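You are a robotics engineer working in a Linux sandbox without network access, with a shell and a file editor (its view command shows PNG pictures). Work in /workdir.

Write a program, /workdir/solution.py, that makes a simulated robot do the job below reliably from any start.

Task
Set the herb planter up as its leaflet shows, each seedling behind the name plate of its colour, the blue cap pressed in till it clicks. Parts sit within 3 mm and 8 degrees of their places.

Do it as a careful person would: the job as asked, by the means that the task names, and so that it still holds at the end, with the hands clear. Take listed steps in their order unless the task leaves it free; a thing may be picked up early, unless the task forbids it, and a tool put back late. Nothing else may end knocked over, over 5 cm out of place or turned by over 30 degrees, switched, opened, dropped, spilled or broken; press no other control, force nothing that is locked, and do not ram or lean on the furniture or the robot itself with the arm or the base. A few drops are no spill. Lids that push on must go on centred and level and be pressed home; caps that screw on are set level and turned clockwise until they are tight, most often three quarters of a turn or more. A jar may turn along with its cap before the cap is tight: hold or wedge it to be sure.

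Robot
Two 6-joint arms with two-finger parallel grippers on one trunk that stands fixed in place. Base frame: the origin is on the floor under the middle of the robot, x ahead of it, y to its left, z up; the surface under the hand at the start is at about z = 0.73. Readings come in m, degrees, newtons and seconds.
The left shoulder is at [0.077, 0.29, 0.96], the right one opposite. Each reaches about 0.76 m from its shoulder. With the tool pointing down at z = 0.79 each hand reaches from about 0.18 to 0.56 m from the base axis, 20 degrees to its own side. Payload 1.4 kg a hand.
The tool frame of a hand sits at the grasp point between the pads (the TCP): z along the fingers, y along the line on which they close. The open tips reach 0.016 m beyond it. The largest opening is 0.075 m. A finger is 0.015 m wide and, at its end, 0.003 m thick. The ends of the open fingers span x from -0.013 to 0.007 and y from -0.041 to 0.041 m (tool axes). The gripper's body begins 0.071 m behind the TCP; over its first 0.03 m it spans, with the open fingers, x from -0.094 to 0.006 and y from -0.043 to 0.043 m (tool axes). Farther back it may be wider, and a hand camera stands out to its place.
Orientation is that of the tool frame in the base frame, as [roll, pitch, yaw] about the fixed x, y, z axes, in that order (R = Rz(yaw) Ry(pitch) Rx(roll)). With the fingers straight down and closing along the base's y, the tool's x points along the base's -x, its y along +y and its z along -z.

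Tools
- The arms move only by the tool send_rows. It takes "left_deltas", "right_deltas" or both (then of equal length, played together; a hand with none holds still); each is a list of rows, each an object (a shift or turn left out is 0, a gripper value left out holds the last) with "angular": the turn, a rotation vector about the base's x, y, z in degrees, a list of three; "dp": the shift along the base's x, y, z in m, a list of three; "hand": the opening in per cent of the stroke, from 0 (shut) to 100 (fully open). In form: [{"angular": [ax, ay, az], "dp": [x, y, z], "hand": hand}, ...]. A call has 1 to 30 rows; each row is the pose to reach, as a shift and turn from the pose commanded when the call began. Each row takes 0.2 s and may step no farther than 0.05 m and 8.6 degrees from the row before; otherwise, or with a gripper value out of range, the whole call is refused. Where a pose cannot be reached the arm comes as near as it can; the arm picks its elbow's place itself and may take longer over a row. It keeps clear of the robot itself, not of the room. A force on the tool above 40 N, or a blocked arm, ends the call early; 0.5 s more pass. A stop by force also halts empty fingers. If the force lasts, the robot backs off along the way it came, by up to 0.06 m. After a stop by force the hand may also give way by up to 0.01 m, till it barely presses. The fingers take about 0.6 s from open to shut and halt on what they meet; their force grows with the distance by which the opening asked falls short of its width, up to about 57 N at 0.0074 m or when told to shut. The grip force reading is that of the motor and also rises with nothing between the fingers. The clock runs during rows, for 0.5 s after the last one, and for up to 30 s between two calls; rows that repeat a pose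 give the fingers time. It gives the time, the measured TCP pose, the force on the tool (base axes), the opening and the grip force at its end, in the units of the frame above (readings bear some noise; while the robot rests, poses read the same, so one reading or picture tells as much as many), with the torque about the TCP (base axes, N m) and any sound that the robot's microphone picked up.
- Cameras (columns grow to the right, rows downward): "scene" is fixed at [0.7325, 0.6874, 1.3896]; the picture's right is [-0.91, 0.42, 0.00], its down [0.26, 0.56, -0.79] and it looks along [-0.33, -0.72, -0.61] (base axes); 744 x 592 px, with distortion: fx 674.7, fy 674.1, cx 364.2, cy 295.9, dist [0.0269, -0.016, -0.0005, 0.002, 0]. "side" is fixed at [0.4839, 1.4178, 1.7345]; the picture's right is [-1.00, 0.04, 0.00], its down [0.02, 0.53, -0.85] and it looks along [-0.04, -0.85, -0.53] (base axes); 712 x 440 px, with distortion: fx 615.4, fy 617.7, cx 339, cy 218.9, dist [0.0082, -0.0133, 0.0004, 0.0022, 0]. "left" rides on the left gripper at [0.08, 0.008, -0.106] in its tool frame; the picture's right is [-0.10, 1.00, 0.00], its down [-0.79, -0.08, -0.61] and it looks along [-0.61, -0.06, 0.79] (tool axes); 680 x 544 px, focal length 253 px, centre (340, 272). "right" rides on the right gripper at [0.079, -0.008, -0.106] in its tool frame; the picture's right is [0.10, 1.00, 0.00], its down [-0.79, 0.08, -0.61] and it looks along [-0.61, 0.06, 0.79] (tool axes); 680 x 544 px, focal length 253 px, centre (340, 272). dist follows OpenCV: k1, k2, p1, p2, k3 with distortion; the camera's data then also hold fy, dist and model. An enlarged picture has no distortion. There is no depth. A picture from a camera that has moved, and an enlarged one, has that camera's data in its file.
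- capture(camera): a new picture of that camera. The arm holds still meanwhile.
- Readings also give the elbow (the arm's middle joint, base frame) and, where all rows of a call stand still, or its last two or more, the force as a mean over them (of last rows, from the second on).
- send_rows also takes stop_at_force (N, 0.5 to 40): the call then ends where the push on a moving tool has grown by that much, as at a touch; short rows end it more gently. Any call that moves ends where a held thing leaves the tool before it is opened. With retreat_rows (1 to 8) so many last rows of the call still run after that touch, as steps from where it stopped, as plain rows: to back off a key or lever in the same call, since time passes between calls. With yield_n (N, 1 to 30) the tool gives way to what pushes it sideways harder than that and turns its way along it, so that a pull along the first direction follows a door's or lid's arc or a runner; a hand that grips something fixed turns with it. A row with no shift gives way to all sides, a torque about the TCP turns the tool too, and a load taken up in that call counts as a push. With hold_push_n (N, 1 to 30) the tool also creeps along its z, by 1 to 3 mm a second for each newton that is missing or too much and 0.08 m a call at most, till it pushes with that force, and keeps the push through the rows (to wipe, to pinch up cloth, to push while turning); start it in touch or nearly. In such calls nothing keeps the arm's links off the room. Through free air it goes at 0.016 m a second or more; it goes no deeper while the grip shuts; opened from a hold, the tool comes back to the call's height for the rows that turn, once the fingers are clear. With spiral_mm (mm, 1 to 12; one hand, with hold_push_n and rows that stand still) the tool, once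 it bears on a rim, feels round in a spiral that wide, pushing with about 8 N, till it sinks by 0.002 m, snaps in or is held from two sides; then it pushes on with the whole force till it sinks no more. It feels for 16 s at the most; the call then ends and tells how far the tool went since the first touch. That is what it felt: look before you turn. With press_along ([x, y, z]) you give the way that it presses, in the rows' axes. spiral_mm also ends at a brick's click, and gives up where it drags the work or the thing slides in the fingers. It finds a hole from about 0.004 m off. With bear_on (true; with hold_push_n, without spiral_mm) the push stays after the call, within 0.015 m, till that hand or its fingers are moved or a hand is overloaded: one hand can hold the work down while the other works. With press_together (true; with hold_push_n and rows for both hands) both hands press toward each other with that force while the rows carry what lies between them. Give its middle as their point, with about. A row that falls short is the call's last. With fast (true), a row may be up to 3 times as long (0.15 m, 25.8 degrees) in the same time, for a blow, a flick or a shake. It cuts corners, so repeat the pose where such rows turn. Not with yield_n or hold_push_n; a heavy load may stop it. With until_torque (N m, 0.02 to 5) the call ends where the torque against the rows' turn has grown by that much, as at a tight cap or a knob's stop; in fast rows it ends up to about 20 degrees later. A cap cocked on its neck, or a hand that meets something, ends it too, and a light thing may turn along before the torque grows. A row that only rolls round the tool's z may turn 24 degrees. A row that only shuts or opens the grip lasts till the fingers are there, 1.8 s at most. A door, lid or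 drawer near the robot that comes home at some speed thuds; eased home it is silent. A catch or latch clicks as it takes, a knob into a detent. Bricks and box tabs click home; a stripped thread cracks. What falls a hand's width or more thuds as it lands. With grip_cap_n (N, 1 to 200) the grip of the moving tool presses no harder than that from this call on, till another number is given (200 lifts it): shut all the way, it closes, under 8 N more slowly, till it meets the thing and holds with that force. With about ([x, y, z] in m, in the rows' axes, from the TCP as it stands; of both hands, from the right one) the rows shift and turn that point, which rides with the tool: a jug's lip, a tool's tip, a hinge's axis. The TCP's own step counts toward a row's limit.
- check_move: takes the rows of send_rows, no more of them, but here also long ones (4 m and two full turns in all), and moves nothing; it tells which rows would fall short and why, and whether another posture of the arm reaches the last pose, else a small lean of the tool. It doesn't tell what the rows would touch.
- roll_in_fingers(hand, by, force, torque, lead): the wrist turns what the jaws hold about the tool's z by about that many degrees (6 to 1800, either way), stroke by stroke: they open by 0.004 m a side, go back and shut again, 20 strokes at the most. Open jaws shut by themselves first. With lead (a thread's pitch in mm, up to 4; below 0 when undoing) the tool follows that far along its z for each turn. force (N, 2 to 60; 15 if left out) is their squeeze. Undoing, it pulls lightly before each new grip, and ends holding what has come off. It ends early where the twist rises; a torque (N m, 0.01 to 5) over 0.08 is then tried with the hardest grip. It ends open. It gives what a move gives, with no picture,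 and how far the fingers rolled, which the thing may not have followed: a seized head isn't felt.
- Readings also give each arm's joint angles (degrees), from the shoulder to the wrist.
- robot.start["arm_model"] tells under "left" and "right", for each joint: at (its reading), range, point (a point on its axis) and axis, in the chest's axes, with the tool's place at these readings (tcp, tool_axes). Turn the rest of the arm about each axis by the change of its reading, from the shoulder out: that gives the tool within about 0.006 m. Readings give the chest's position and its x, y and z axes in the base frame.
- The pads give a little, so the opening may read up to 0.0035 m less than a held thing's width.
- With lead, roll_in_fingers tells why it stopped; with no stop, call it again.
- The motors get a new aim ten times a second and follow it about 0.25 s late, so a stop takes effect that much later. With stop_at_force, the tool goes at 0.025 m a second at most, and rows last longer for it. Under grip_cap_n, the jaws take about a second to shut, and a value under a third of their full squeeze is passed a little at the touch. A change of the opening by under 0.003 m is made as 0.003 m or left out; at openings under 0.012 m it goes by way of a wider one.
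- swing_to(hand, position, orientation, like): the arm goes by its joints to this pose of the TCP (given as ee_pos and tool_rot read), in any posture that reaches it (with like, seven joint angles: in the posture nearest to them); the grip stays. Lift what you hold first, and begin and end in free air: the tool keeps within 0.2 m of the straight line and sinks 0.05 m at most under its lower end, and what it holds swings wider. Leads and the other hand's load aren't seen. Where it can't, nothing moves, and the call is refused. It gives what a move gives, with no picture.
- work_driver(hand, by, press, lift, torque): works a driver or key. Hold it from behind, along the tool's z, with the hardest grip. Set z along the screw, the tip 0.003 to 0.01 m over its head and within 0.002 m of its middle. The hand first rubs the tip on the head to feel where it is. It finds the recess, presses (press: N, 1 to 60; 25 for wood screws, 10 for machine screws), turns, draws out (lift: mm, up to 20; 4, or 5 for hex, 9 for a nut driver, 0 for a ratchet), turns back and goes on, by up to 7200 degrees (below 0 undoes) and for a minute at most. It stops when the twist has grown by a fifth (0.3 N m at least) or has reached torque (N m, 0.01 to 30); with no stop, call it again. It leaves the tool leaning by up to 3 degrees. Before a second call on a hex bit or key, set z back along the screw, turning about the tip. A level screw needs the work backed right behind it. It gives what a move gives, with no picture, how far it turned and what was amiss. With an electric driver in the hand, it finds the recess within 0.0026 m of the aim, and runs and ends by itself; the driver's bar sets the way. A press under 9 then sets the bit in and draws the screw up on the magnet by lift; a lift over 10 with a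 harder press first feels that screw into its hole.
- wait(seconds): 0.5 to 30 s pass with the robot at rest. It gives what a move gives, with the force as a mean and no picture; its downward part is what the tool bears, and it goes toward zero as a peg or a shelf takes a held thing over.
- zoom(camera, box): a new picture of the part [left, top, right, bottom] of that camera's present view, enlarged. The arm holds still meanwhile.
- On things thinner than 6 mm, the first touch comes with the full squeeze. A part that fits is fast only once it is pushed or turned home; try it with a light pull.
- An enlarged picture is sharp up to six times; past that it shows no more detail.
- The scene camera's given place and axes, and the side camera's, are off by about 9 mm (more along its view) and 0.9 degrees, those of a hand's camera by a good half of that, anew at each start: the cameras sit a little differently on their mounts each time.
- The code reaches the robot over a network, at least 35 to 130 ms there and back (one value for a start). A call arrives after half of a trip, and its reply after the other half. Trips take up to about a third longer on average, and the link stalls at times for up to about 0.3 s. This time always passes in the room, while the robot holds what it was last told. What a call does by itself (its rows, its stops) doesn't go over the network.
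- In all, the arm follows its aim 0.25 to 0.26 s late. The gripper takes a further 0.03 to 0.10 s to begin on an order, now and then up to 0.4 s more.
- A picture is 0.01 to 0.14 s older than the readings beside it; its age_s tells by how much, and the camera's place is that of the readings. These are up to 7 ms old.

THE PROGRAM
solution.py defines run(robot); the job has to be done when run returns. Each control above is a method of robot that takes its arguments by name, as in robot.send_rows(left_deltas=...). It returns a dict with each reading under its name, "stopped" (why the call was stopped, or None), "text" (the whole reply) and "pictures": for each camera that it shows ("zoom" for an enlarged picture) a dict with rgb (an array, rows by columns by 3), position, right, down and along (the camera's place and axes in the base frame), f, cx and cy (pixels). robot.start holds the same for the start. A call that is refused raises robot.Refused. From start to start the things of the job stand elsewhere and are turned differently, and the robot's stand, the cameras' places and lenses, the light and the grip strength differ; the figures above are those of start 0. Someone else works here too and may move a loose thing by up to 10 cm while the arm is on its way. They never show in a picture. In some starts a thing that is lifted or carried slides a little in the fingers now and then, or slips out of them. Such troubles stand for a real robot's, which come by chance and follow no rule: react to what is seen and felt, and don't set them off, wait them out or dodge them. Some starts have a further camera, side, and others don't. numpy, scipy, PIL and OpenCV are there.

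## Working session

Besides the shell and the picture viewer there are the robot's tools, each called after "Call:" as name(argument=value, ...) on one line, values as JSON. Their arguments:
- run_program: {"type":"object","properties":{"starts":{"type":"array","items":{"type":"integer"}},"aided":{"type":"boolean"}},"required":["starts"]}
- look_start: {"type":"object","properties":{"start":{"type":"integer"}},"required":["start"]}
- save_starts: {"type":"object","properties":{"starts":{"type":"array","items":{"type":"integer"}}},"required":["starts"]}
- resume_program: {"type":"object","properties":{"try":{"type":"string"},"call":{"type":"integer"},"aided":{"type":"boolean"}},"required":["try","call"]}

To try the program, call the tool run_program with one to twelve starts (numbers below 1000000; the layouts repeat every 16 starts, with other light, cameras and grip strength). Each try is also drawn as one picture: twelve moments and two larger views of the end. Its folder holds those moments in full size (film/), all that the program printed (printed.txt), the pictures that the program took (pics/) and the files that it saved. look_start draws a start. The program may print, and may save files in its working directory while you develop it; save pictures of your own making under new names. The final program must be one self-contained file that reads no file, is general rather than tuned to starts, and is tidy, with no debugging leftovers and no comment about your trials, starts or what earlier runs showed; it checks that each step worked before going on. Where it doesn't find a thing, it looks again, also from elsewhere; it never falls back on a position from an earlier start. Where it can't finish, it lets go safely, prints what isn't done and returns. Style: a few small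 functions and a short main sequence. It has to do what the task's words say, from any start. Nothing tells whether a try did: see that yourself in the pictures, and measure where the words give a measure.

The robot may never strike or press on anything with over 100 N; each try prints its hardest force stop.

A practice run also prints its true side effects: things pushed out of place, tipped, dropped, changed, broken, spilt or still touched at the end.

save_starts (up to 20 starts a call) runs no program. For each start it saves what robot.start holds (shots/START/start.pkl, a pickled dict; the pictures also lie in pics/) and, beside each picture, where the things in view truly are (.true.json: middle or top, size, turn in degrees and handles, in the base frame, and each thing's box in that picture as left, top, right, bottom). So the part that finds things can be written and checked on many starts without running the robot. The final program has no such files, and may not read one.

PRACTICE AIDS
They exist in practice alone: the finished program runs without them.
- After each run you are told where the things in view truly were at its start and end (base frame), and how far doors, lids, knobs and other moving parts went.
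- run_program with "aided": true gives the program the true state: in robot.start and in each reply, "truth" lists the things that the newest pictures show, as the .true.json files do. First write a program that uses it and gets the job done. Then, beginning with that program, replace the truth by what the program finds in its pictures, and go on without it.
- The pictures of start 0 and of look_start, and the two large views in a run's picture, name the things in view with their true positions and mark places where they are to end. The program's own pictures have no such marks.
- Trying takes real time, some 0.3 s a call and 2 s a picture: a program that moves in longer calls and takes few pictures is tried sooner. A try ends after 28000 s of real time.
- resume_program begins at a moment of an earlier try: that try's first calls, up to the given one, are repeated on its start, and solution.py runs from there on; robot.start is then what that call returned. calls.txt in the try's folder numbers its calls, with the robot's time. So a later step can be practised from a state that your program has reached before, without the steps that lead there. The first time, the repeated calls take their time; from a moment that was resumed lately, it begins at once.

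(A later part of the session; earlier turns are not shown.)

Call:
run_program(starts=[364,368,369,370,371,372,373,374,375,376,377,378])

```text
start 364: the program ran to its end; ended at 821 s after 832 calls; force stops 0; side effects: none; picture: runs/081_start364/film.png
truly, at the start (base frame, m): planter lid middle [0.467, 0.259, 0.738], turned 118.0 degrees; growing cup middle [0.199, 0.132, 0.752], turned -124.0 degrees; basil seedling middle [0.614, 0.033, 0.772], turned -35.0 degrees; basil name plate middle [0.338, -0.07, 0.754], turned -52.0 degrees; growing cup middle [0.314, 0.182, 0.752], turned 150.0 degrees; chives seedling middle [0.62, -0.09, 0.772], turned -170.0 degrees; chives name plate middle [0.246, 0.048, 0.754], turned -52.0 degrees; growing cup middle [0.267, 0.296, 0.752], turned -50.0 degrees; thyme seedling middle [0.56, -0.12, 0.772], turned -174.0 degrees; thyme name plate middle [0.292, -0.011, 0.754], turned -52.0 degrees; dipstick middle [0.458, -0.105, 0.77], turned -69.0 degrees; filler cap middle [0.485, -0.167, 0.74], turned -36.0 degrees; planter trough middle [0.45, 0.04, 0.761], turned -45.0 degrees; lemon jar middle [0.177, 0.325, 0.753], turned -45.0 degrees; fig jar middle [0.237, 0.385, 0.753], turned -27.0 degrees; plum jar middle [0.117, 0.265, 0.753], turned -63.0 degrees
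truly, at the end (base frame, m): planter lid middle [0.461, 0.049, 0.793], turned -45.0 degrees; growing cup middle [0.395, 0.115, 0.787], turned -179.0 degrees; basil seedling middle [0.395, 0.115, 0.811], turned -23.0 degrees; basil name plate middle [0.356, 0.076, 0.756], turned -45.0 degrees; growing cup middle [0.487, 0.024, 0.787], turned 139.0 degrees; chives seedling middle [0.441, 0.068, 0.811], turned -146.0 degrees; chives name plate middle [0.402, 0.031, 0.756], turned -45.0 degrees; growing cup middle [0.442, 0.068, 0.787], turned -90.0 degrees; thyme seedling middle [0.487, 0.025, 0.811], turned -162.0 degrees; thyme name plate middle [0.447, -0.014, 0.756], turned -45.0 degrees; dipstick middle [0.544, -0.032, 0.783], turned -57.0 degrees; filler cap middle [0.522, -0.011, 0.804], turned -24.0 degrees; address label middle [0.297, 0.495, 0.805], turned -45.0 degrees; fig jar middle [0.237, 0.385, 0.753], turned -27.0 degrees; lemon jar middle [0.177, 0.325, 0.753], turned -45.0 degrees; label feeder middle [0.315, 0.513, 0.767], turned -45.0 degrees
The planter is set up.

start 368: the program ran to its end; ended at 767 s after 775 calls; force stops 0; side effects: none; picture: runs/081_start368/film.png
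truly, at the start (base frame, m): planter lid middle [0.541, -0.115, 0.738], turned 41.0 degrees; growing cup middle [0.648, 0.197, 0.752], turned 88.0 degrees; basil seedling middle [0.34, -0.168, 0.772], turned 163.0 degrees; basil name plate middle [0.321, 0.049, 0.754], turned -138.0 degrees; growing cup middle [0.548, 0.158, 0.752], turned -19.0 degrees; chives seedling middle [0.415, -0.271, 0.772], turned -166.0 degrees; chives name plate middle [0.432, 0.15, 0.754], turned -138.0 degrees; growing cup middle [0.712, 0.023, 0.752], turned 175.0 degrees; thyme seedling middle [0.284, -0.136, 0.772], turned -150.0 degrees; thyme name plate middle [0.376, 0.1, 0.754], turned -138.0 degrees; dipstick middle [0.282, -0.018, 0.77], turned -126.0 degrees; filler cap middle [0.217, -0.115, 0.74], turned 85.0 degrees; dipstick block middle [0.282, -0.018, 0.744], turned -126.0 degrees; label rack middle [0.376, 0.1, 0.738], turned -138.0 degrees; planter trough middle [0.464, -0.026, 0.761], turned -135.0 degrees; wooden tray middle [0.17, -0.339, 0.747], turned -135.0 degrees
truly, at the end (base frame, m): planter lid middle [0.474, -0.035, 0.793], turned -135.0 degrees; growing cup middle [0.448, -0.059, 0.787], turned 88.0 degrees; basil seedling middle [0.539, 0.031, 0.811], turned -161.0 degrees; basil name plate middle [0.501, 0.067, 0.756], turned -135.0 degrees; growing cup middle [0.494, -0.015, 0.787], turned -43.0 degrees; chives seedling middle [0.494, -0.016, 0.811], turned -129.0 degrees; chives name plate middle [0.455, 0.022, 0.756], turned -135.0 degrees; growing cup middle [0.539, 0.031, 0.787], turned -162.0 degrees; thyme seedling middle [0.448, -0.061, 0.811], turned -161.0 degrees; thyme name plate middle [0.41, -0.023, 0.756], turned -135.0 degrees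; dipstick middle [0.392, -0.117, 0.783], turned -137.0 degrees; filler cap middle [0.413, -0.096, 0.804], turned 13.0 degrees; wooden tray middle [0.17, -0.339, 0.747], turned -135.0 degrees; label rack middle [0.376, 0.1, 0.738], turned -138.0 degrees; dipstick block middle [0.285, -0.014, 0.744], turned -126.0 degrees; planter trough middle [0.464, -0.026, 0.761], turned -135.0 degrees
The planter is set up.

start 369: the program ran to its end; ended at 768 s after 782 calls; force stops 0; side effects: none; picture: runs/081_start369/film.png
truly, at the start (base frame, m): planter lid middle [0.686, 0.042, 0.738], turned 134.0 degrees; growing cup middle [0.226, 0.096, 0.752], turned -73.0 degrees; basil seedling middle [0.63, -0.11, 0.772], turned -76.0 degrees; basil name plate middle [0.4, -0.103, 0.754], turned -57.0 degrees; growing cup middle [0.303, 0.157, 0.752], turned -87.0 degrees; chives seedling middle [0.722, -0.089, 0.772], turned -65.0 degrees; chives name plate middle [0.319, 0.024, 0.754], turned -57.0 degrees; growing cup middle [0.461, 0.215, 0.752], turned -85.0 degrees; thyme seedling middle [0.57, -0.162, 0.772], turned -67.0 degrees; thyme name plate middle [0.36, -0.04, 0.754], turned -57.0 degrees; dipstick middle [0.497, -0.14, 0.77], turned -22.0 degrees; filler cap middle [0.512, -0.232, 0.74], turned -10.0 degrees; label rack middle [0.36, -0.04, 0.738], turned -57.0 degrees; plum jar middle [0.152, 0.23, 0.753], turned -63.0 degrees; lemon jar middle [0.212, 0.29, 0.753], turned -45.0 degrees; planter trough middle [0.485, 0.004, 0.761], turned -45.0 degrees
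truly, at the end (base frame, m): planter lid middle [0.496, 0.014, 0.793], turned -45.0 degrees; growing cup middle [0.431, 0.079, 0.787], turned -61.0 degrees; basil seedling middle [0.432, 0.079, 0.811], turned -76.0 degrees; basil name plate middle [0.392, 0.042, 0.756], turned -45.0 degrees; growing cup middle [0.522, -0.012, 0.787], turned -88.0 degrees; chives seedling middle [0.477, 0.033, 0.811], turned -51.0 degrees; chives name plate middle [0.437, -0.004, 0.756], turned -44.0 degrees; growing cup middle [0.477, 0.034, 0.787], turned -126.0 degrees; thyme seedling middle [0.522, -0.012, 0.811], turned -42.0 degrees; thyme name plate middle [0.483, -0.049, 0.756], turned -45.0 degrees; dipstick middle [0.579, -0.068, 0.783], turned -10.0 degrees; filler cap middle [0.557, -0.046, 0.804], turned 10.0 degrees; address label middle [0.332, 0.46, 0.805], turned -45.0 degrees; fig jar middle [0.272, 0.35, 0.753], turned -27.0 degrees; lemon jar middle [0.212, 0.29, 0.753], turned -45.0 degrees; label feeder middle [0.351, 0.478, 0.767], turned -45.0 degrees
The planter is set up.

start 370: the program ran to its end; ended at 735 s after 736 calls; force stops 0; side effects: none; picture: runs/081_start370/film.png
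truly, at the start (base frame, m): planter lid middle [0.548, -0.139, 0.738], turned -150.0 degrees; growing cup middle [0.605, 0.104, 0.752], turned -69.0 degrees; basil seedling middle [0.355, -0.177, 0.772], turned 2.0 degrees; basil name plate middle [0.346, 0.057, 0.754], turned -131.0 degrees; growing cup middle [0.733, 0.061, 0.752], turned -33.0 degrees; chives seedling middle [0.314, -0.237, 0.772], turned -131.0 degrees; chives name plate middle [0.445, 0.169, 0.754], turned -131.0 degrees; growing cup middle [0.727, 0.159, 0.752], turned 47.0 degrees; thyme seedling middle [0.274, -0.188, 0.772], turned -122.0 degrees; thyme name plate middle [0.396, 0.113, 0.754], turned -131.0 degrees; dipstick middle [0.275, 0.0, 0.77], turned -147.0 degrees; filler cap middle [0.224, -0.044, 0.74], turned 78.0 degrees; label rack middle [0.396, 0.113, 0.738], turned -131.0 degrees; dipstick block middle [0.275, 0.0, 0.744], turned -147.0 degrees; planter trough middle [0.464, -0.025, 0.761], turned -135.0 degrees; wooden tray middle [0.17, -0.339, 0.747], turned -135.0 degrees
truly, at the end (base frame, m): planter lid middle [0.474, -0.035, 0.793], turned -135.0 degrees; growing cup middle [0.493, -0.015, 0.787], turned -55.0 degrees; basil seedling middle [0.54, 0.03, 0.811], turned 26.0 degrees; basil name plate middle [0.501, 0.068, 0.756], turned -136.0 degrees; growing cup middle [0.45, -0.061, 0.787], turned -96.0 degrees; chives seedling middle [0.494, -0.015, 0.811], turned -143.0 degrees; chives name plate middle [0.455, 0.022, 0.756], turned -135.0 degrees; growing cup middle [0.539, 0.03, 0.787], turned 47.0 degrees; thyme seedling middle [0.448, -0.061, 0.811], turned -134.0 degrees; thyme name plate middle [0.41, -0.023, 0.756], turned -134.0 degrees; dipstick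 middle [0.394, -0.118, 0.783], turned -172.0 degrees; filler cap middle [0.414, -0.096, 0.804], turned -145.0 degrees; wooden tray middle [0.17, -0.339, 0.747], turned -135.0 degrees; label rack middle [0.397, 0.111, 0.738], turned -131.0 degrees; dipstick block middle [0.277, 0.002, 0.744], turned -147.0 degrees; planter trough middle [0.464, -0.026, 0.761], turned -135.0 degrees
The planter is set up.

start 371: the program ran to its end; ended at 883 s after 812 calls; force stops 0; side effects: none; picture: runs/081_start371/film.png
truly, at the start (base frame, m): planter lid middle [0.583, 0.15, 0.738], turned -46.0 degrees; growing cup middle [0.295, 0.153, 0.752], turned -88.0 degrees; basil seedling middle [0.712, -0.113, 0.772], turned -75.0 degrees; basil name plate middle [0.467, -0.102, 0.754], turned -45.0 degrees; growing cup middle [0.413, 0.315, 0.752], turned -113.0 degrees; chives seedling middle [0.753, -0.066, 0.772], turned -87.0 degrees; chives name plate middle [0.361, 0.003, 0.754], turned -45.0 degrees; growing cup middle [0.739, 0.132, 0.752], turned 137.0 degrees; thyme seedling middle [0.609, -0.131, 0.772], turned -30.0 degrees; thyme name plate middle [0.414, -0.05, 0.754], turned -45.0 degrees; dipstick middle [0.521, -0.165, 0.77], turned -30.0 degrees; filler cap middle [0.52, -0.082, 0.74], turned -34.0 degrees; plum jar middle [0.187, 0.265, 0.753], turned -63.0 degrees; lemon jar middle [0.247, 0.325, 0.753], turned -45.0 degrees; fig jar middle [0.308, 0.385, 0.753], turned -27.0 degrees; cherry jar middle [0.127, 0.325, 0.753], turned -72.0 degrees
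truly, at the end (base frame, m): planter lid middle [0.531, 0.05, 0.793], turned -45.0 degrees; growing cup middle [0.557, 0.024, 0.787], turned -76.0 degrees; basil seedling middle [0.466, 0.114, 0.811], turned -27.0 degrees; basil name plate middle [0.427, 0.076, 0.756], turned -45.0 degrees; growing cup middle [0.466, 0.114, 0.787], turned -160.0 degrees; chives seedling middle [0.512, 0.068, 0.811], turned -81.0 degrees; chives name plate middle [0.472, 0.031, 0.756], turned -45.0 degrees; growing cup middle [0.512, 0.069, 0.787], turned 102.0 degrees; thyme seedling middle [0.557, 0.024, 0.811], turned -6.0 degrees; thyme name plate middle [0.518, -0.014, 0.756], turned -45.0 degrees; dipstick middle [0.614, -0.033, 0.783], turned -18.0 degrees; filler cap middle [0.592, -0.011, 0.804], turned -27.0 degrees; address label middle [0.368, 0.495, 0.805], turned -45.0 degrees; fig jar middle [0.308, 0.385, 0.753], turned -27.0 degrees; lemon jar middle [0.247, 0.325, 0.753], turned -45.0 degrees; lime jar middle [0.247, 0.445, 0.753], turned -36.0 degrees
The planter is set up.

start 372: the program ran to its end; ended at 688 s after 708 calls; force stops 0; side effects: none; picture: runs/081_start372/film.png
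truly, at the start (base frame, m): planter lid middle [0.626, 0.033, 0.738], turned -38.0 degrees; growing cup middle [0.242, 0.07, 0.752], turned 48.0 degrees; basil seedling middle [0.663, -0.143, 0.772], turned -50.0 degrees; basil name plate middle [0.427, -0.11, 0.754], turned -32.0 degrees; growing cup middle [0.403, 0.156, 0.752], turned 139.0 degrees; chives seedling middle [0.728, -0.18, 0.772], turned -151.0 degrees; chives name plate middle [0.3, -0.031, 0.754], turned -32.0 degrees; growing cup middle [0.31, 0.111, 0.752], turned -69.0 degrees; thyme seedling middle [0.678, -0.225, 0.772], turned -59.0 degrees; thyme name plate middle [0.363, -0.07, 0.754], turned -32.0 degrees; dipstick middle [0.499, -0.219, 0.77], turned -48.0 degrees; filler cap middle [0.551, -0.271, 0.74], turned -78.0 degrees; label rack middle [0.363, -0.07, 0.738], turned -32.0 degrees; plum jar middle [0.187, 0.194, 0.753], turned -63.0 degrees; dipstick block middle [0.499, -0.219, 0.744], turned -48.0 degrees; lemon jar middle [0.247, 0.255, 0.753], turned -45.0 degrees
truly, at the end (base frame, m): planter lid middle [0.531, -0.021, 0.793], turned -45.0 degrees; growing cup middle [0.557, -0.048, 0.787], turned -23.0 degrees; basil seedling middle [0.467, 0.044, 0.811], turned -74.0 degrees; basil name plate middle [0.427, 0.007, 0.756], turned -45.0 degrees; growing cup middle [0.512, -0.002, 0.787], turned 116.0 degrees; chives seedling middle [0.512, -0.002, 0.811], turned -128.0 degrees; chives name plate middle [0.473, -0.039, 0.756], turned -45.0 degrees; growing cup middle [0.466, 0.043, 0.787], turned -84.0 degrees; thyme seedling middle [0.556, -0.047, 0.811], turned -47.0 degrees; thyme name plate middle [0.518, -0.085, 0.756], turned -45.0 degrees; dipstick middle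 [0.615, -0.103, 0.783], turned -72.0 degrees; filler cap middle [0.592, -0.082, 0.804], turned -83.0 degrees; address label middle [0.368, 0.424, 0.805], turned -45.0 degrees; fig jar middle [0.308, 0.315, 0.753], turned -27.0 degrees; label feeder middle [0.386, 0.443, 0.767], turned -45.0 degrees; lime jar middle [0.247, 0.375, 0.753], turned -36.0 degrees
The planter is set up.

start 373: the program ran to its end; ended at 996 s after 933 calls; force stops 0; side effects: none; picture: runs/081_start373/film.png
truly, at the start (base frame, m): planter lid middle [0.488, 0.14, 0.738], turned -136.0 degrees; growing cup middle [0.32, -0.002, 0.752], turned -160.0 degrees; basil seedling middle [0.702, -0.198, 0.772], turned -37.0 degrees; basil name plate middle [0.509, -0.192, 0.754], turned -41.0 degrees; growing cup middle [0.48, 0.243, 0.752], turned -37.0 degrees; chives seedling middle [0.786, -0.102, 0.772], turned -20.0 degrees; chives name plate middle [0.396, -0.093, 0.754], turned -41.0 degrees; growing cup middle [0.359, 0.132, 0.752], turned 147.0 degrees; thyme seedling middle [0.656, -0.238, 0.772], turned -130.0 degrees; thyme name plate middle [0.453, -0.143, 0.754], turned -41.0 degrees; dipstick middle [0.546, -0.275, 0.77], turned -62.0 degrees; filler cap middle [0.622, -0.324, 0.74], turned -32.0 degrees; plum jar middle [0.223, 0.159, 0.753], turned -63.0 degrees; lemon jar middle [0.283, 0.219, 0.753], turned -45.0 degrees; label rack middle [0.453, -0.143, 0.738], turned -41.0 degrees; fig jar middle [0.343, 0.279, 0.753], turned -27.0 degrees
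truly, at the end (base frame, m): planter lid middle [0.566, -0.057, 0.793], turned -45.0 degrees; growing cup middle [0.547, -0.037, 0.787], turned -160.0 degrees; basil seedling middle [0.501, 0.007, 0.811], turned -13.0 degrees; basil name plate middle [0.463, -0.03, 0.756], turned -45.0 degrees; growing cup middle [0.501, 0.008, 0.787], turned -73.0 degrees; chives seedling middle [0.546, -0.037, 0.811], turned 58.0 degrees; chives name plate middle [0.507, -0.075, 0.756], turned -45.0 degrees; growing cup middle [0.592, -0.083, 0.787], turned 99.0 degrees; thyme seedling middle [0.591, -0.084, 0.811], turned -118.0 degrees; thyme name plate middle [0.553, -0.12, 0.756], turned -45.0 degrees; dipstick middle [0.649, -0.139, 0.783], turned -62.0 degrees; filler cap middle [0.626, -0.118, 0.804], turned -38.0 degrees; address label middle [0.403, 0.389, 0.805], turned -45.0 degrees; fig jar middle [0.343, 0.279, 0.753], turned -27.0 degrees; lime jar middle [0.283, 0.339, 0.753], turned -36.0 degrees; label feeder middle [0.421, 0.407, 0.767], turned -45.0 degrees
Looking again, as the lid is not where it was.
The planter is set up.

start 374: the program ran to its end; ended at 736 s after 723 calls; force stops 0; side effects: none; picture: runs/081_start374/film.png
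truly, at the start (base frame, m): planter lid middle [0.552, -0.113, 0.738], turned -135.0 degrees; growing cup middle [0.648, 0.101, 0.752], turned -77.0 degrees; basil seedling middle [0.354, -0.185, 0.772], turned -158.0 degrees; basil name plate middle [0.347, 0.024, 0.754], turned -136.0 degrees; growing cup middle [0.737, 0.028, 0.752], turned 91.0 degrees; chives seedling middle [0.471, -0.287, 0.772], turned -118.0 degrees; chives name plate middle [0.455, 0.128, 0.754], turned -136.0 degrees; growing cup middle [0.61, -0.162, 0.752], turned 64.0 degrees; thyme seedling middle [0.257, -0.15, 0.772], turned 76.0 degrees; thyme name plate middle [0.401, 0.076, 0.754], turned -136.0 degrees; dipstick middle [0.27, -0.032, 0.77], turned -129.0 degrees; filler cap middle [0.2, -0.069, 0.74], turned -115.0 degrees; dipstick block middle [0.27, -0.032, 0.744], turned -129.0 degrees; planter trough middle [0.464, -0.025, 0.761], turned -135.0 degrees; label rack middle [0.401, 0.076, 0.738], turned -136.0 degrees; wooden tray middle [0.17, -0.339, 0.747], turned -135.0 degrees
truly, at the end (base frame, m): planter lid middle [0.474, -0.035, 0.793], turned -135.0 degrees; growing cup middle [0.449, -0.061, 0.787], turned -66.0 degrees; basil seedling middle [0.54, 0.029, 0.811], turned -122.0 degrees; basil name plate middle [0.501, 0.068, 0.756], turned -136.0 degrees; growing cup middle [0.539, 0.03, 0.787], turned 116.0 degrees; chives seedling middle [0.495, -0.015, 0.811], turned -82.0 degrees; chives name plate middle [0.455, 0.022, 0.756], turned -135.0 degrees; growing cup middle [0.494, -0.015, 0.787], turned 99.0 degrees; thyme seedling middle [0.449, -0.061, 0.811], turned 52.0 degrees; thyme name plate middle [0.41, -0.022, 0.756], turned -135.0 degrees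; dipstick middle [0.393, -0.117, 0.783], turned -141.0 degrees; filler cap middle [0.413, -0.096, 0.804], turned -74.0 degrees; wooden tray middle [0.17, -0.339, 0.747], turned -135.0 degrees; label rack middle [0.402, 0.075, 0.738], turned -136.0 degrees; dipstick block middle [0.272, -0.03, 0.744], turned -129.0 degrees; planter trough middle [0.464, -0.026, 0.761], turned -135.0 degrees
The planter is set up.

start 375: the program ran to its end; ended at 843 s after 771 calls; force stops 0; side effects: none; picture: runs/081_start375/film.png
truly, at the start (base frame, m): planter lid middle [0.647, -0.061, 0.738], turned 89.0 degrees; growing cup middle [0.475, 0.211, 0.752], turned 129.0 degrees; basil seedling middle [0.492, -0.219, 0.772], turned -115.0 degrees; basil name plate middle [0.336, -0.005, 0.754], turned -81.0 degrees; growing cup middle [0.569, 0.176, 0.752], turned 0.0 degrees; chives seedling middle [0.577, -0.16, 0.772], turned 90.0 degrees; chives name plate middle [0.312, 0.143, 0.754], turned -81.0 degrees; growing cup middle [0.494, 0.303, 0.752], turned 16.0 degrees; thyme seedling middle [0.402, -0.17, 0.772], turned -99.0 degrees; thyme name plate middle [0.324, 0.069, 0.754], turned -81.0 degrees; dipstick middle [0.299, -0.096, 0.77], turned -67.0 degrees; filler cap middle [0.382, -0.241, 0.74], turned -48.0 degrees; dipstick block middle [0.299, -0.096, 0.744], turned -67.0 degrees; plum jar middle [0.37, 0.405, 0.753], turned -108.0 degrees; planter trough middle [0.446, 0.01, 0.761], turned -90.0 degrees; label rack middle [0.324, 0.069, 0.738], turned -81.0 degrees
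truly, at the end (base frame, m): planter lid middle [0.46, 0.011, 0.793], turned -90.0 degrees; growing cup middle [0.46, 0.039, 0.787], turned 57.0 degrees; basil seedling middle [0.46, 0.102, 0.811], turned -79.0 degrees; basil name plate middle [0.407, 0.103, 0.756], turned -90.0 degrees; growing cup middle [0.459, 0.102, 0.787], turned -75.0 degrees; chives seedling middle [0.46, 0.038, 0.811], turned 115.0 degrees; chives name plate middle [0.407, 0.038, 0.756], turned -90.0 degrees; growing cup middle [0.459, -0.026, 0.787], turned -21.0 degrees; thyme seedling middle [0.46, -0.025, 0.811], turned -87.0 degrees; thyme name plate middle [0.406, -0.026, 0.756], turned -90.0 degrees; dipstick middle [0.46, -0.106, 0.783], turned -18.0 degrees; filler cap middle [0.459, -0.075, 0.804], turned -37.0 degrees; plum jar middle [0.37, 0.405, 0.753], turned -108.0 degrees; lemon jar middle [0.455, 0.405, 0.753], turned -90.0 degrees; cherry jar middle [0.37, 0.49, 0.753], turned -117.0 degrees; wooden tray middle [0.46, -0.42, 0.747], turned -90.0 degrees
Looking again, as the cap is not where it was.
The planter is set up.

start 376: the program ran to its end; ended at 659 s after 651 calls; force stops 0; side effects: none; picture: runs/081_start376/film.png
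truly, at the start (base frame, m): planter lid middle [0.622, 0.107, 0.738], turned -82.0 degrees; growing cup middle [0.515, 0.141, 0.752], turned 13.0 degrees; basil seedling middle [0.449, -0.3, 0.772], turned -111.0 degrees; basil name plate middle [0.334, -0.078, 0.754], turned -79.0 degrees; growing cup middle [0.42, 0.126, 0.752], turned 52.0 degrees; chives seedling middle [0.572, -0.258, 0.772], turned 139.0 degrees; chives name plate middle [0.305, 0.069, 0.754], turned -79.0 degrees; growing cup middle [0.621, -0.174, 0.752], turned -74.0 degrees; thyme seedling middle [0.395, -0.29, 0.772], turned -90.0 degrees; thyme name plate middle [0.32, -0.004, 0.754], turned -79.0 degrees; dipstick middle [0.294, -0.194, 0.77], turned -87.0 degrees; filler cap middle [0.304, -0.29, 0.74], turned -75.0 degrees; dipstick block middle [0.294, -0.194, 0.744], turned -87.0 degrees; label rack middle [0.32, -0.004, 0.738], turned -79.0 degrees; planter trough middle [0.446, -0.09, 0.761], turned -90.0 degrees; plum jar middle [0.37, 0.305, 0.753], turned -108.0 degrees
truly, at the end (base frame, m): planter lid middle [0.461, -0.09, 0.793], turned -90.0 degrees; growing cup middle [0.461, -0.125, 0.787], turned -11.0 degrees; basil seedling middle [0.461, 0.001, 0.811], turned -75.0 degrees; basil name plate middle [0.406, 0.002, 0.756], turned -90.0 degrees; growing cup middle [0.461, -0.062, 0.787], turned 89.0 degrees; chives seedling middle [0.461, -0.063, 0.811], turned 164.0 degrees; chives name plate middle [0.406, -0.063, 0.756], turned -90.0 degrees; growing cup middle [0.461, 0.001, 0.787], turned -26.0 degrees; thyme seedling middle [0.46, -0.127, 0.811], turned -66.0 degrees; thyme name plate middle [0.406, -0.127, 0.756], turned -90.0 degrees; dipstick middle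 [0.46, -0.206, 0.783], turned -27.0 degrees; filler cap middle [0.46, -0.176, 0.804], turned 5.0 degrees; plum jar middle [0.37, 0.305, 0.753], turned -108.0 degrees; cherry jar middle [0.37, 0.39, 0.753], turned -117.0 degrees; lemon jar middle [0.455, 0.305, 0.753], turned -90.0 degrees; apricot jar middle [0.455, 0.39, 0.753], turned -99.0 degrees
The planter is set up.

start 377: the program ran to its end; ended at 723 s after 744 calls; force stops 0; side effects: none; picture: runs/081_start377/film.png
truly, at the start (base frame, m): planter lid middle [0.41, 0.261, 0.738], turned 147.0 degrees; growing cup middle [0.194, 0.147, 0.752], turned 62.0 degrees; basil seedling middle [0.618, 0.026, 0.772], turned -58.0 degrees; basil name plate middle [0.341, -0.053, 0.754], turned -57.0 degrees; growing cup middle [0.299, 0.171, 0.752], turned 60.0 degrees; chives seedling middle [0.636, -0.061, 0.772], turned 16.0 degrees; chives name plate middle [0.259, 0.072, 0.754], turned -57.0 degrees; growing cup middle [0.576, 0.119, 0.752], turned 78.0 degrees; thyme seedling middle [0.584, -0.152, 0.772], turned -33.0 degrees; thyme name plate middle [0.3, 0.01, 0.754], turned -57.0 degrees; dipstick middle [0.437, -0.14, 0.77], turned -71.0 degrees; filler cap middle [0.5, -0.203, 0.74], turned -25.0 degrees; lemon jar middle [0.177, 0.325, 0.753], turned -45.0 degrees; fig jar middle [0.237, 0.385, 0.753], turned -27.0 degrees; plum jar middle [0.117, 0.265, 0.753], turned -63.0 degrees; address label middle [0.297, 0.495, 0.805], turned -45.0 degrees
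truly, at the end (base frame, m): planter lid middle [0.46, 0.05, 0.793], turned -45.0 degrees; growing cup middle [0.44, 0.069, 0.787], turned 15.0 degrees; basil seedling middle [0.394, 0.115, 0.811], turned -46.0 degrees; basil name plate middle [0.356, 0.077, 0.756], turned -45.0 degrees; growing cup middle [0.485, 0.024, 0.787], turned 60.0 degrees; chives seedling middle [0.441, 0.069, 0.811], turned 29.0 degrees; chives name plate middle [0.402, 0.031, 0.756], turned -45.0 degrees; growing cup middle [0.395, 0.115, 0.787], turned 55.0 degrees; thyme seedling middle [0.486, 0.024, 0.811], turned -9.0 degrees; thyme name plate middle [0.447, -0.013, 0.756], turned -45.0 degrees; dipstick middle [0.543, -0.032, 0.783], turned -62.0 degrees; filler cap middle [0.521, -0.011, 0.804], turned -5.0 degrees; address label middle [0.297, 0.495, 0.805], turned -45.0 degrees; fig jar middle [0.237, 0.385, 0.753], turned -27.0 degrees; lemon jar middle [0.177, 0.325, 0.753], turned -45.0 degrees; label feeder middle [0.315, 0.513, 0.767], turned -45.0 degrees
The planter is set up.

start 378: the program ran to its end; ended at 922 s after 848 calls; force stops 0; side effects: none; picture: runs/081_start378/film.png
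truly, at the start (base frame, m): planter lid middle [0.672, 0.112, 0.738], turned 135.0 degrees; growing cup middle [0.265, 0.153, 0.752], turned -84.0 degrees; basil seedling middle [0.702, -0.122, 0.772], turned 90.0 degrees; basil name plate middle [0.441, -0.088, 0.754], turned -62.0 degrees; growing cup middle [0.376, 0.159, 0.752], turned -45.0 degrees; chives seedling middle [0.718, -0.027, 0.772], turned -141.0 degrees; chives name plate middle [0.371, 0.044, 0.754], turned -62.0 degrees; growing cup middle [0.396, 0.291, 0.752], turned 10.0 degrees; thyme seedling middle [0.624, -0.107, 0.772], turned 152.0 degrees; thyme name plate middle [0.406, -0.022, 0.754], turned -62.0 degrees; dipstick middle [0.538, -0.114, 0.77], turned -75.0 degrees; filler cap middle [0.593, -0.222, 0.74], turned -19.0 degrees; plum jar middle [0.187, 0.265, 0.753], turned -63.0 degrees; lemon jar middle [0.247, 0.325, 0.753], turned -45.0 degrees; label rack middle [0.406, -0.022, 0.738], turned -62.0 degrees; planter trough middle [0.52, 0.04, 0.761], turned -45.0 degrees
truly, at the end (base frame, m): planter lid middle [0.531, 0.05, 0.793], turned -45.0 degrees; growing cup middle [0.466, 0.114, 0.787], turned -71.0 degrees; basil seedling middle [0.467, 0.115, 0.811], turned 107.0 degrees; basil name plate middle [0.428, 0.076, 0.756], turned -45.0 degrees; growing cup middle [0.512, 0.07, 0.787], turned -69.0 degrees; chives seedling middle [0.513, 0.069, 0.811], turned -130.0 degrees; chives name plate middle [0.472, 0.032, 0.756], turned -46.0 degrees; growing cup middle [0.557, 0.024, 0.787], turned -26.0 degrees; thyme seedling middle [0.557, 0.024, 0.811], turned 164.0 degrees; thyme name plate middle [0.518, -0.014, 0.756], turned -45.0 degrees; dipstick middle [0.614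, -0.032, 0.783], turned -74.0 degrees; filler cap middle [0.592, -0.011, 0.804], turned 5.0 degrees; address label middle [0.368, 0.495, 0.805], turned -45.0 degrees; fig jar middle [0.308, 0.385, 0.753], turned -27.0 degrees; lemon jar middle [0.247, 0.325, 0.753], turned -45.0 degrees; lime jar middle [0.247, 0.445, 0.753], turned -36.0 degrees
Looking again, as the lid slipped out of the fingers.
Looking again, as the lid slipped out of the fingers.
The planter is set up.
```

```bash
cd /workdir; cmp solution.py runs/081_start378/solution.py && echo "same as tested"; grep -c "dbg\|devlog\|/workdir" solution.py; head -22 solution.py; tail -8 solution.py; awk '{printf "%s:%s ", $1, substr($4,1,2)} END{print ""}' runs/081_start378/calls.txt | grep -o "\(2[0-9][0-9]\|3[0-2][0-9]\):[a-z][a-z]" | tr '\n' ' ' | fold -w 200
```

```text
same as tested
0
"""Sets up the herb planter in the leaflet's order: name plates, lid, cap, dipstick, cups and seedlings.

The parts are found by fitting their shapes to the cameras' pictures. The same fits tell where the hands
truly are, so each part is picked and placed by sight, eased into its seat by touch and looked at again.
Where no single grip serves, a part is put down on the way and taken anew. Before the lid goes on, it is
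used to draw nearer any cup or seedling that stands too far for the fingers.
"""
import itertools
from contextlib import contextmanager

import cv2
import numpy as np
from scipy.spatial.transform import Rotation

# ---------------------------------------------------------------- geometry (mm and degrees)

TABLE = 730.0


def pose(p=(0, 0, 0), R=np.eye(3)):
    T = np.eye(4)
    T[:3, :3], T[:3, 3] = R, p


def run(robot):
    job = Job(robot)
    for step in job.steps:
        if not job.complete(step):
            break
    job.finish()
200:wa 201:wa 202:ca 203:zo 204:se 205:wa 206:zo 207:se 208:se 209:se 210:se 211:zo 212:zo 213:wa 214:wa 215:zo 216:zo 217:se 218:wa 219:ca 220:zo 221:se 222:wa 223:wa 224:ca 225:zo 226:se 227:wa 228:
ca 229:zo 230:se 231:wa 232:zo 233:se 234:se 235:se 236:se 237:zo 238:zo 239:wa 240:zo 241:zo 242:se 243:wa 244:wa 245:ca 246:zo 247:se 248:wa 249:wa 250:ca 251:zo 252:se 253:wa 254:wa 255:ca 256:zo 2
57:se 258:wa 259:zo 260:se 261:se 262:se 263:wa 264:ca 265:zo 266:zo 267:zo 268:zo 269:se 270:wa 271:wa 272:ca 273:zo 274:zo 275:zo 276:zo 277:se 278:se 279:se 280:wa 281:ca 282:zo 283:zo 284:zo 285:z
o 286:se 287:wa 288:wa 289:ca 290:zo 291:se 292:wa 293:ca 294:zo 295:se 296:wa 297:wa 298:ca 299:zo 300:se 301:wa 302:wa 303:zo 304:se 305:se 306:se 307:wa 308:wa 309:ca 310:zo 311:zo 312:zo 313:zo 31
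4:se 315:wa 316:wa 317:ca 318:zo 319:zo 320:zo 321:zo 322:se 323:se 324:se 325:wa 326:wa 327:ca 328:zo 329:zo 
```

View /workdir/runs/081_start378/film.png

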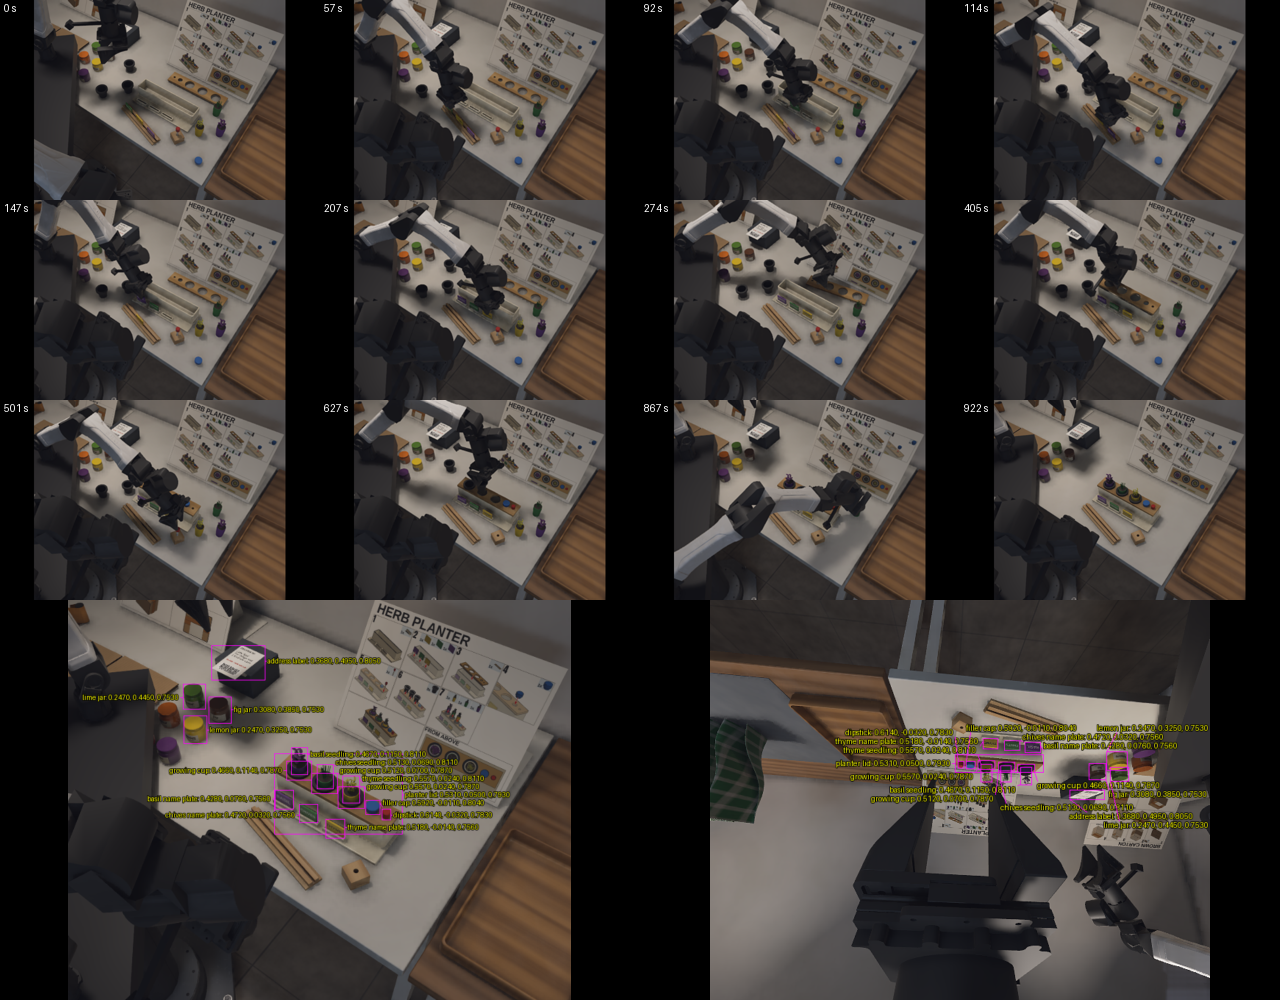

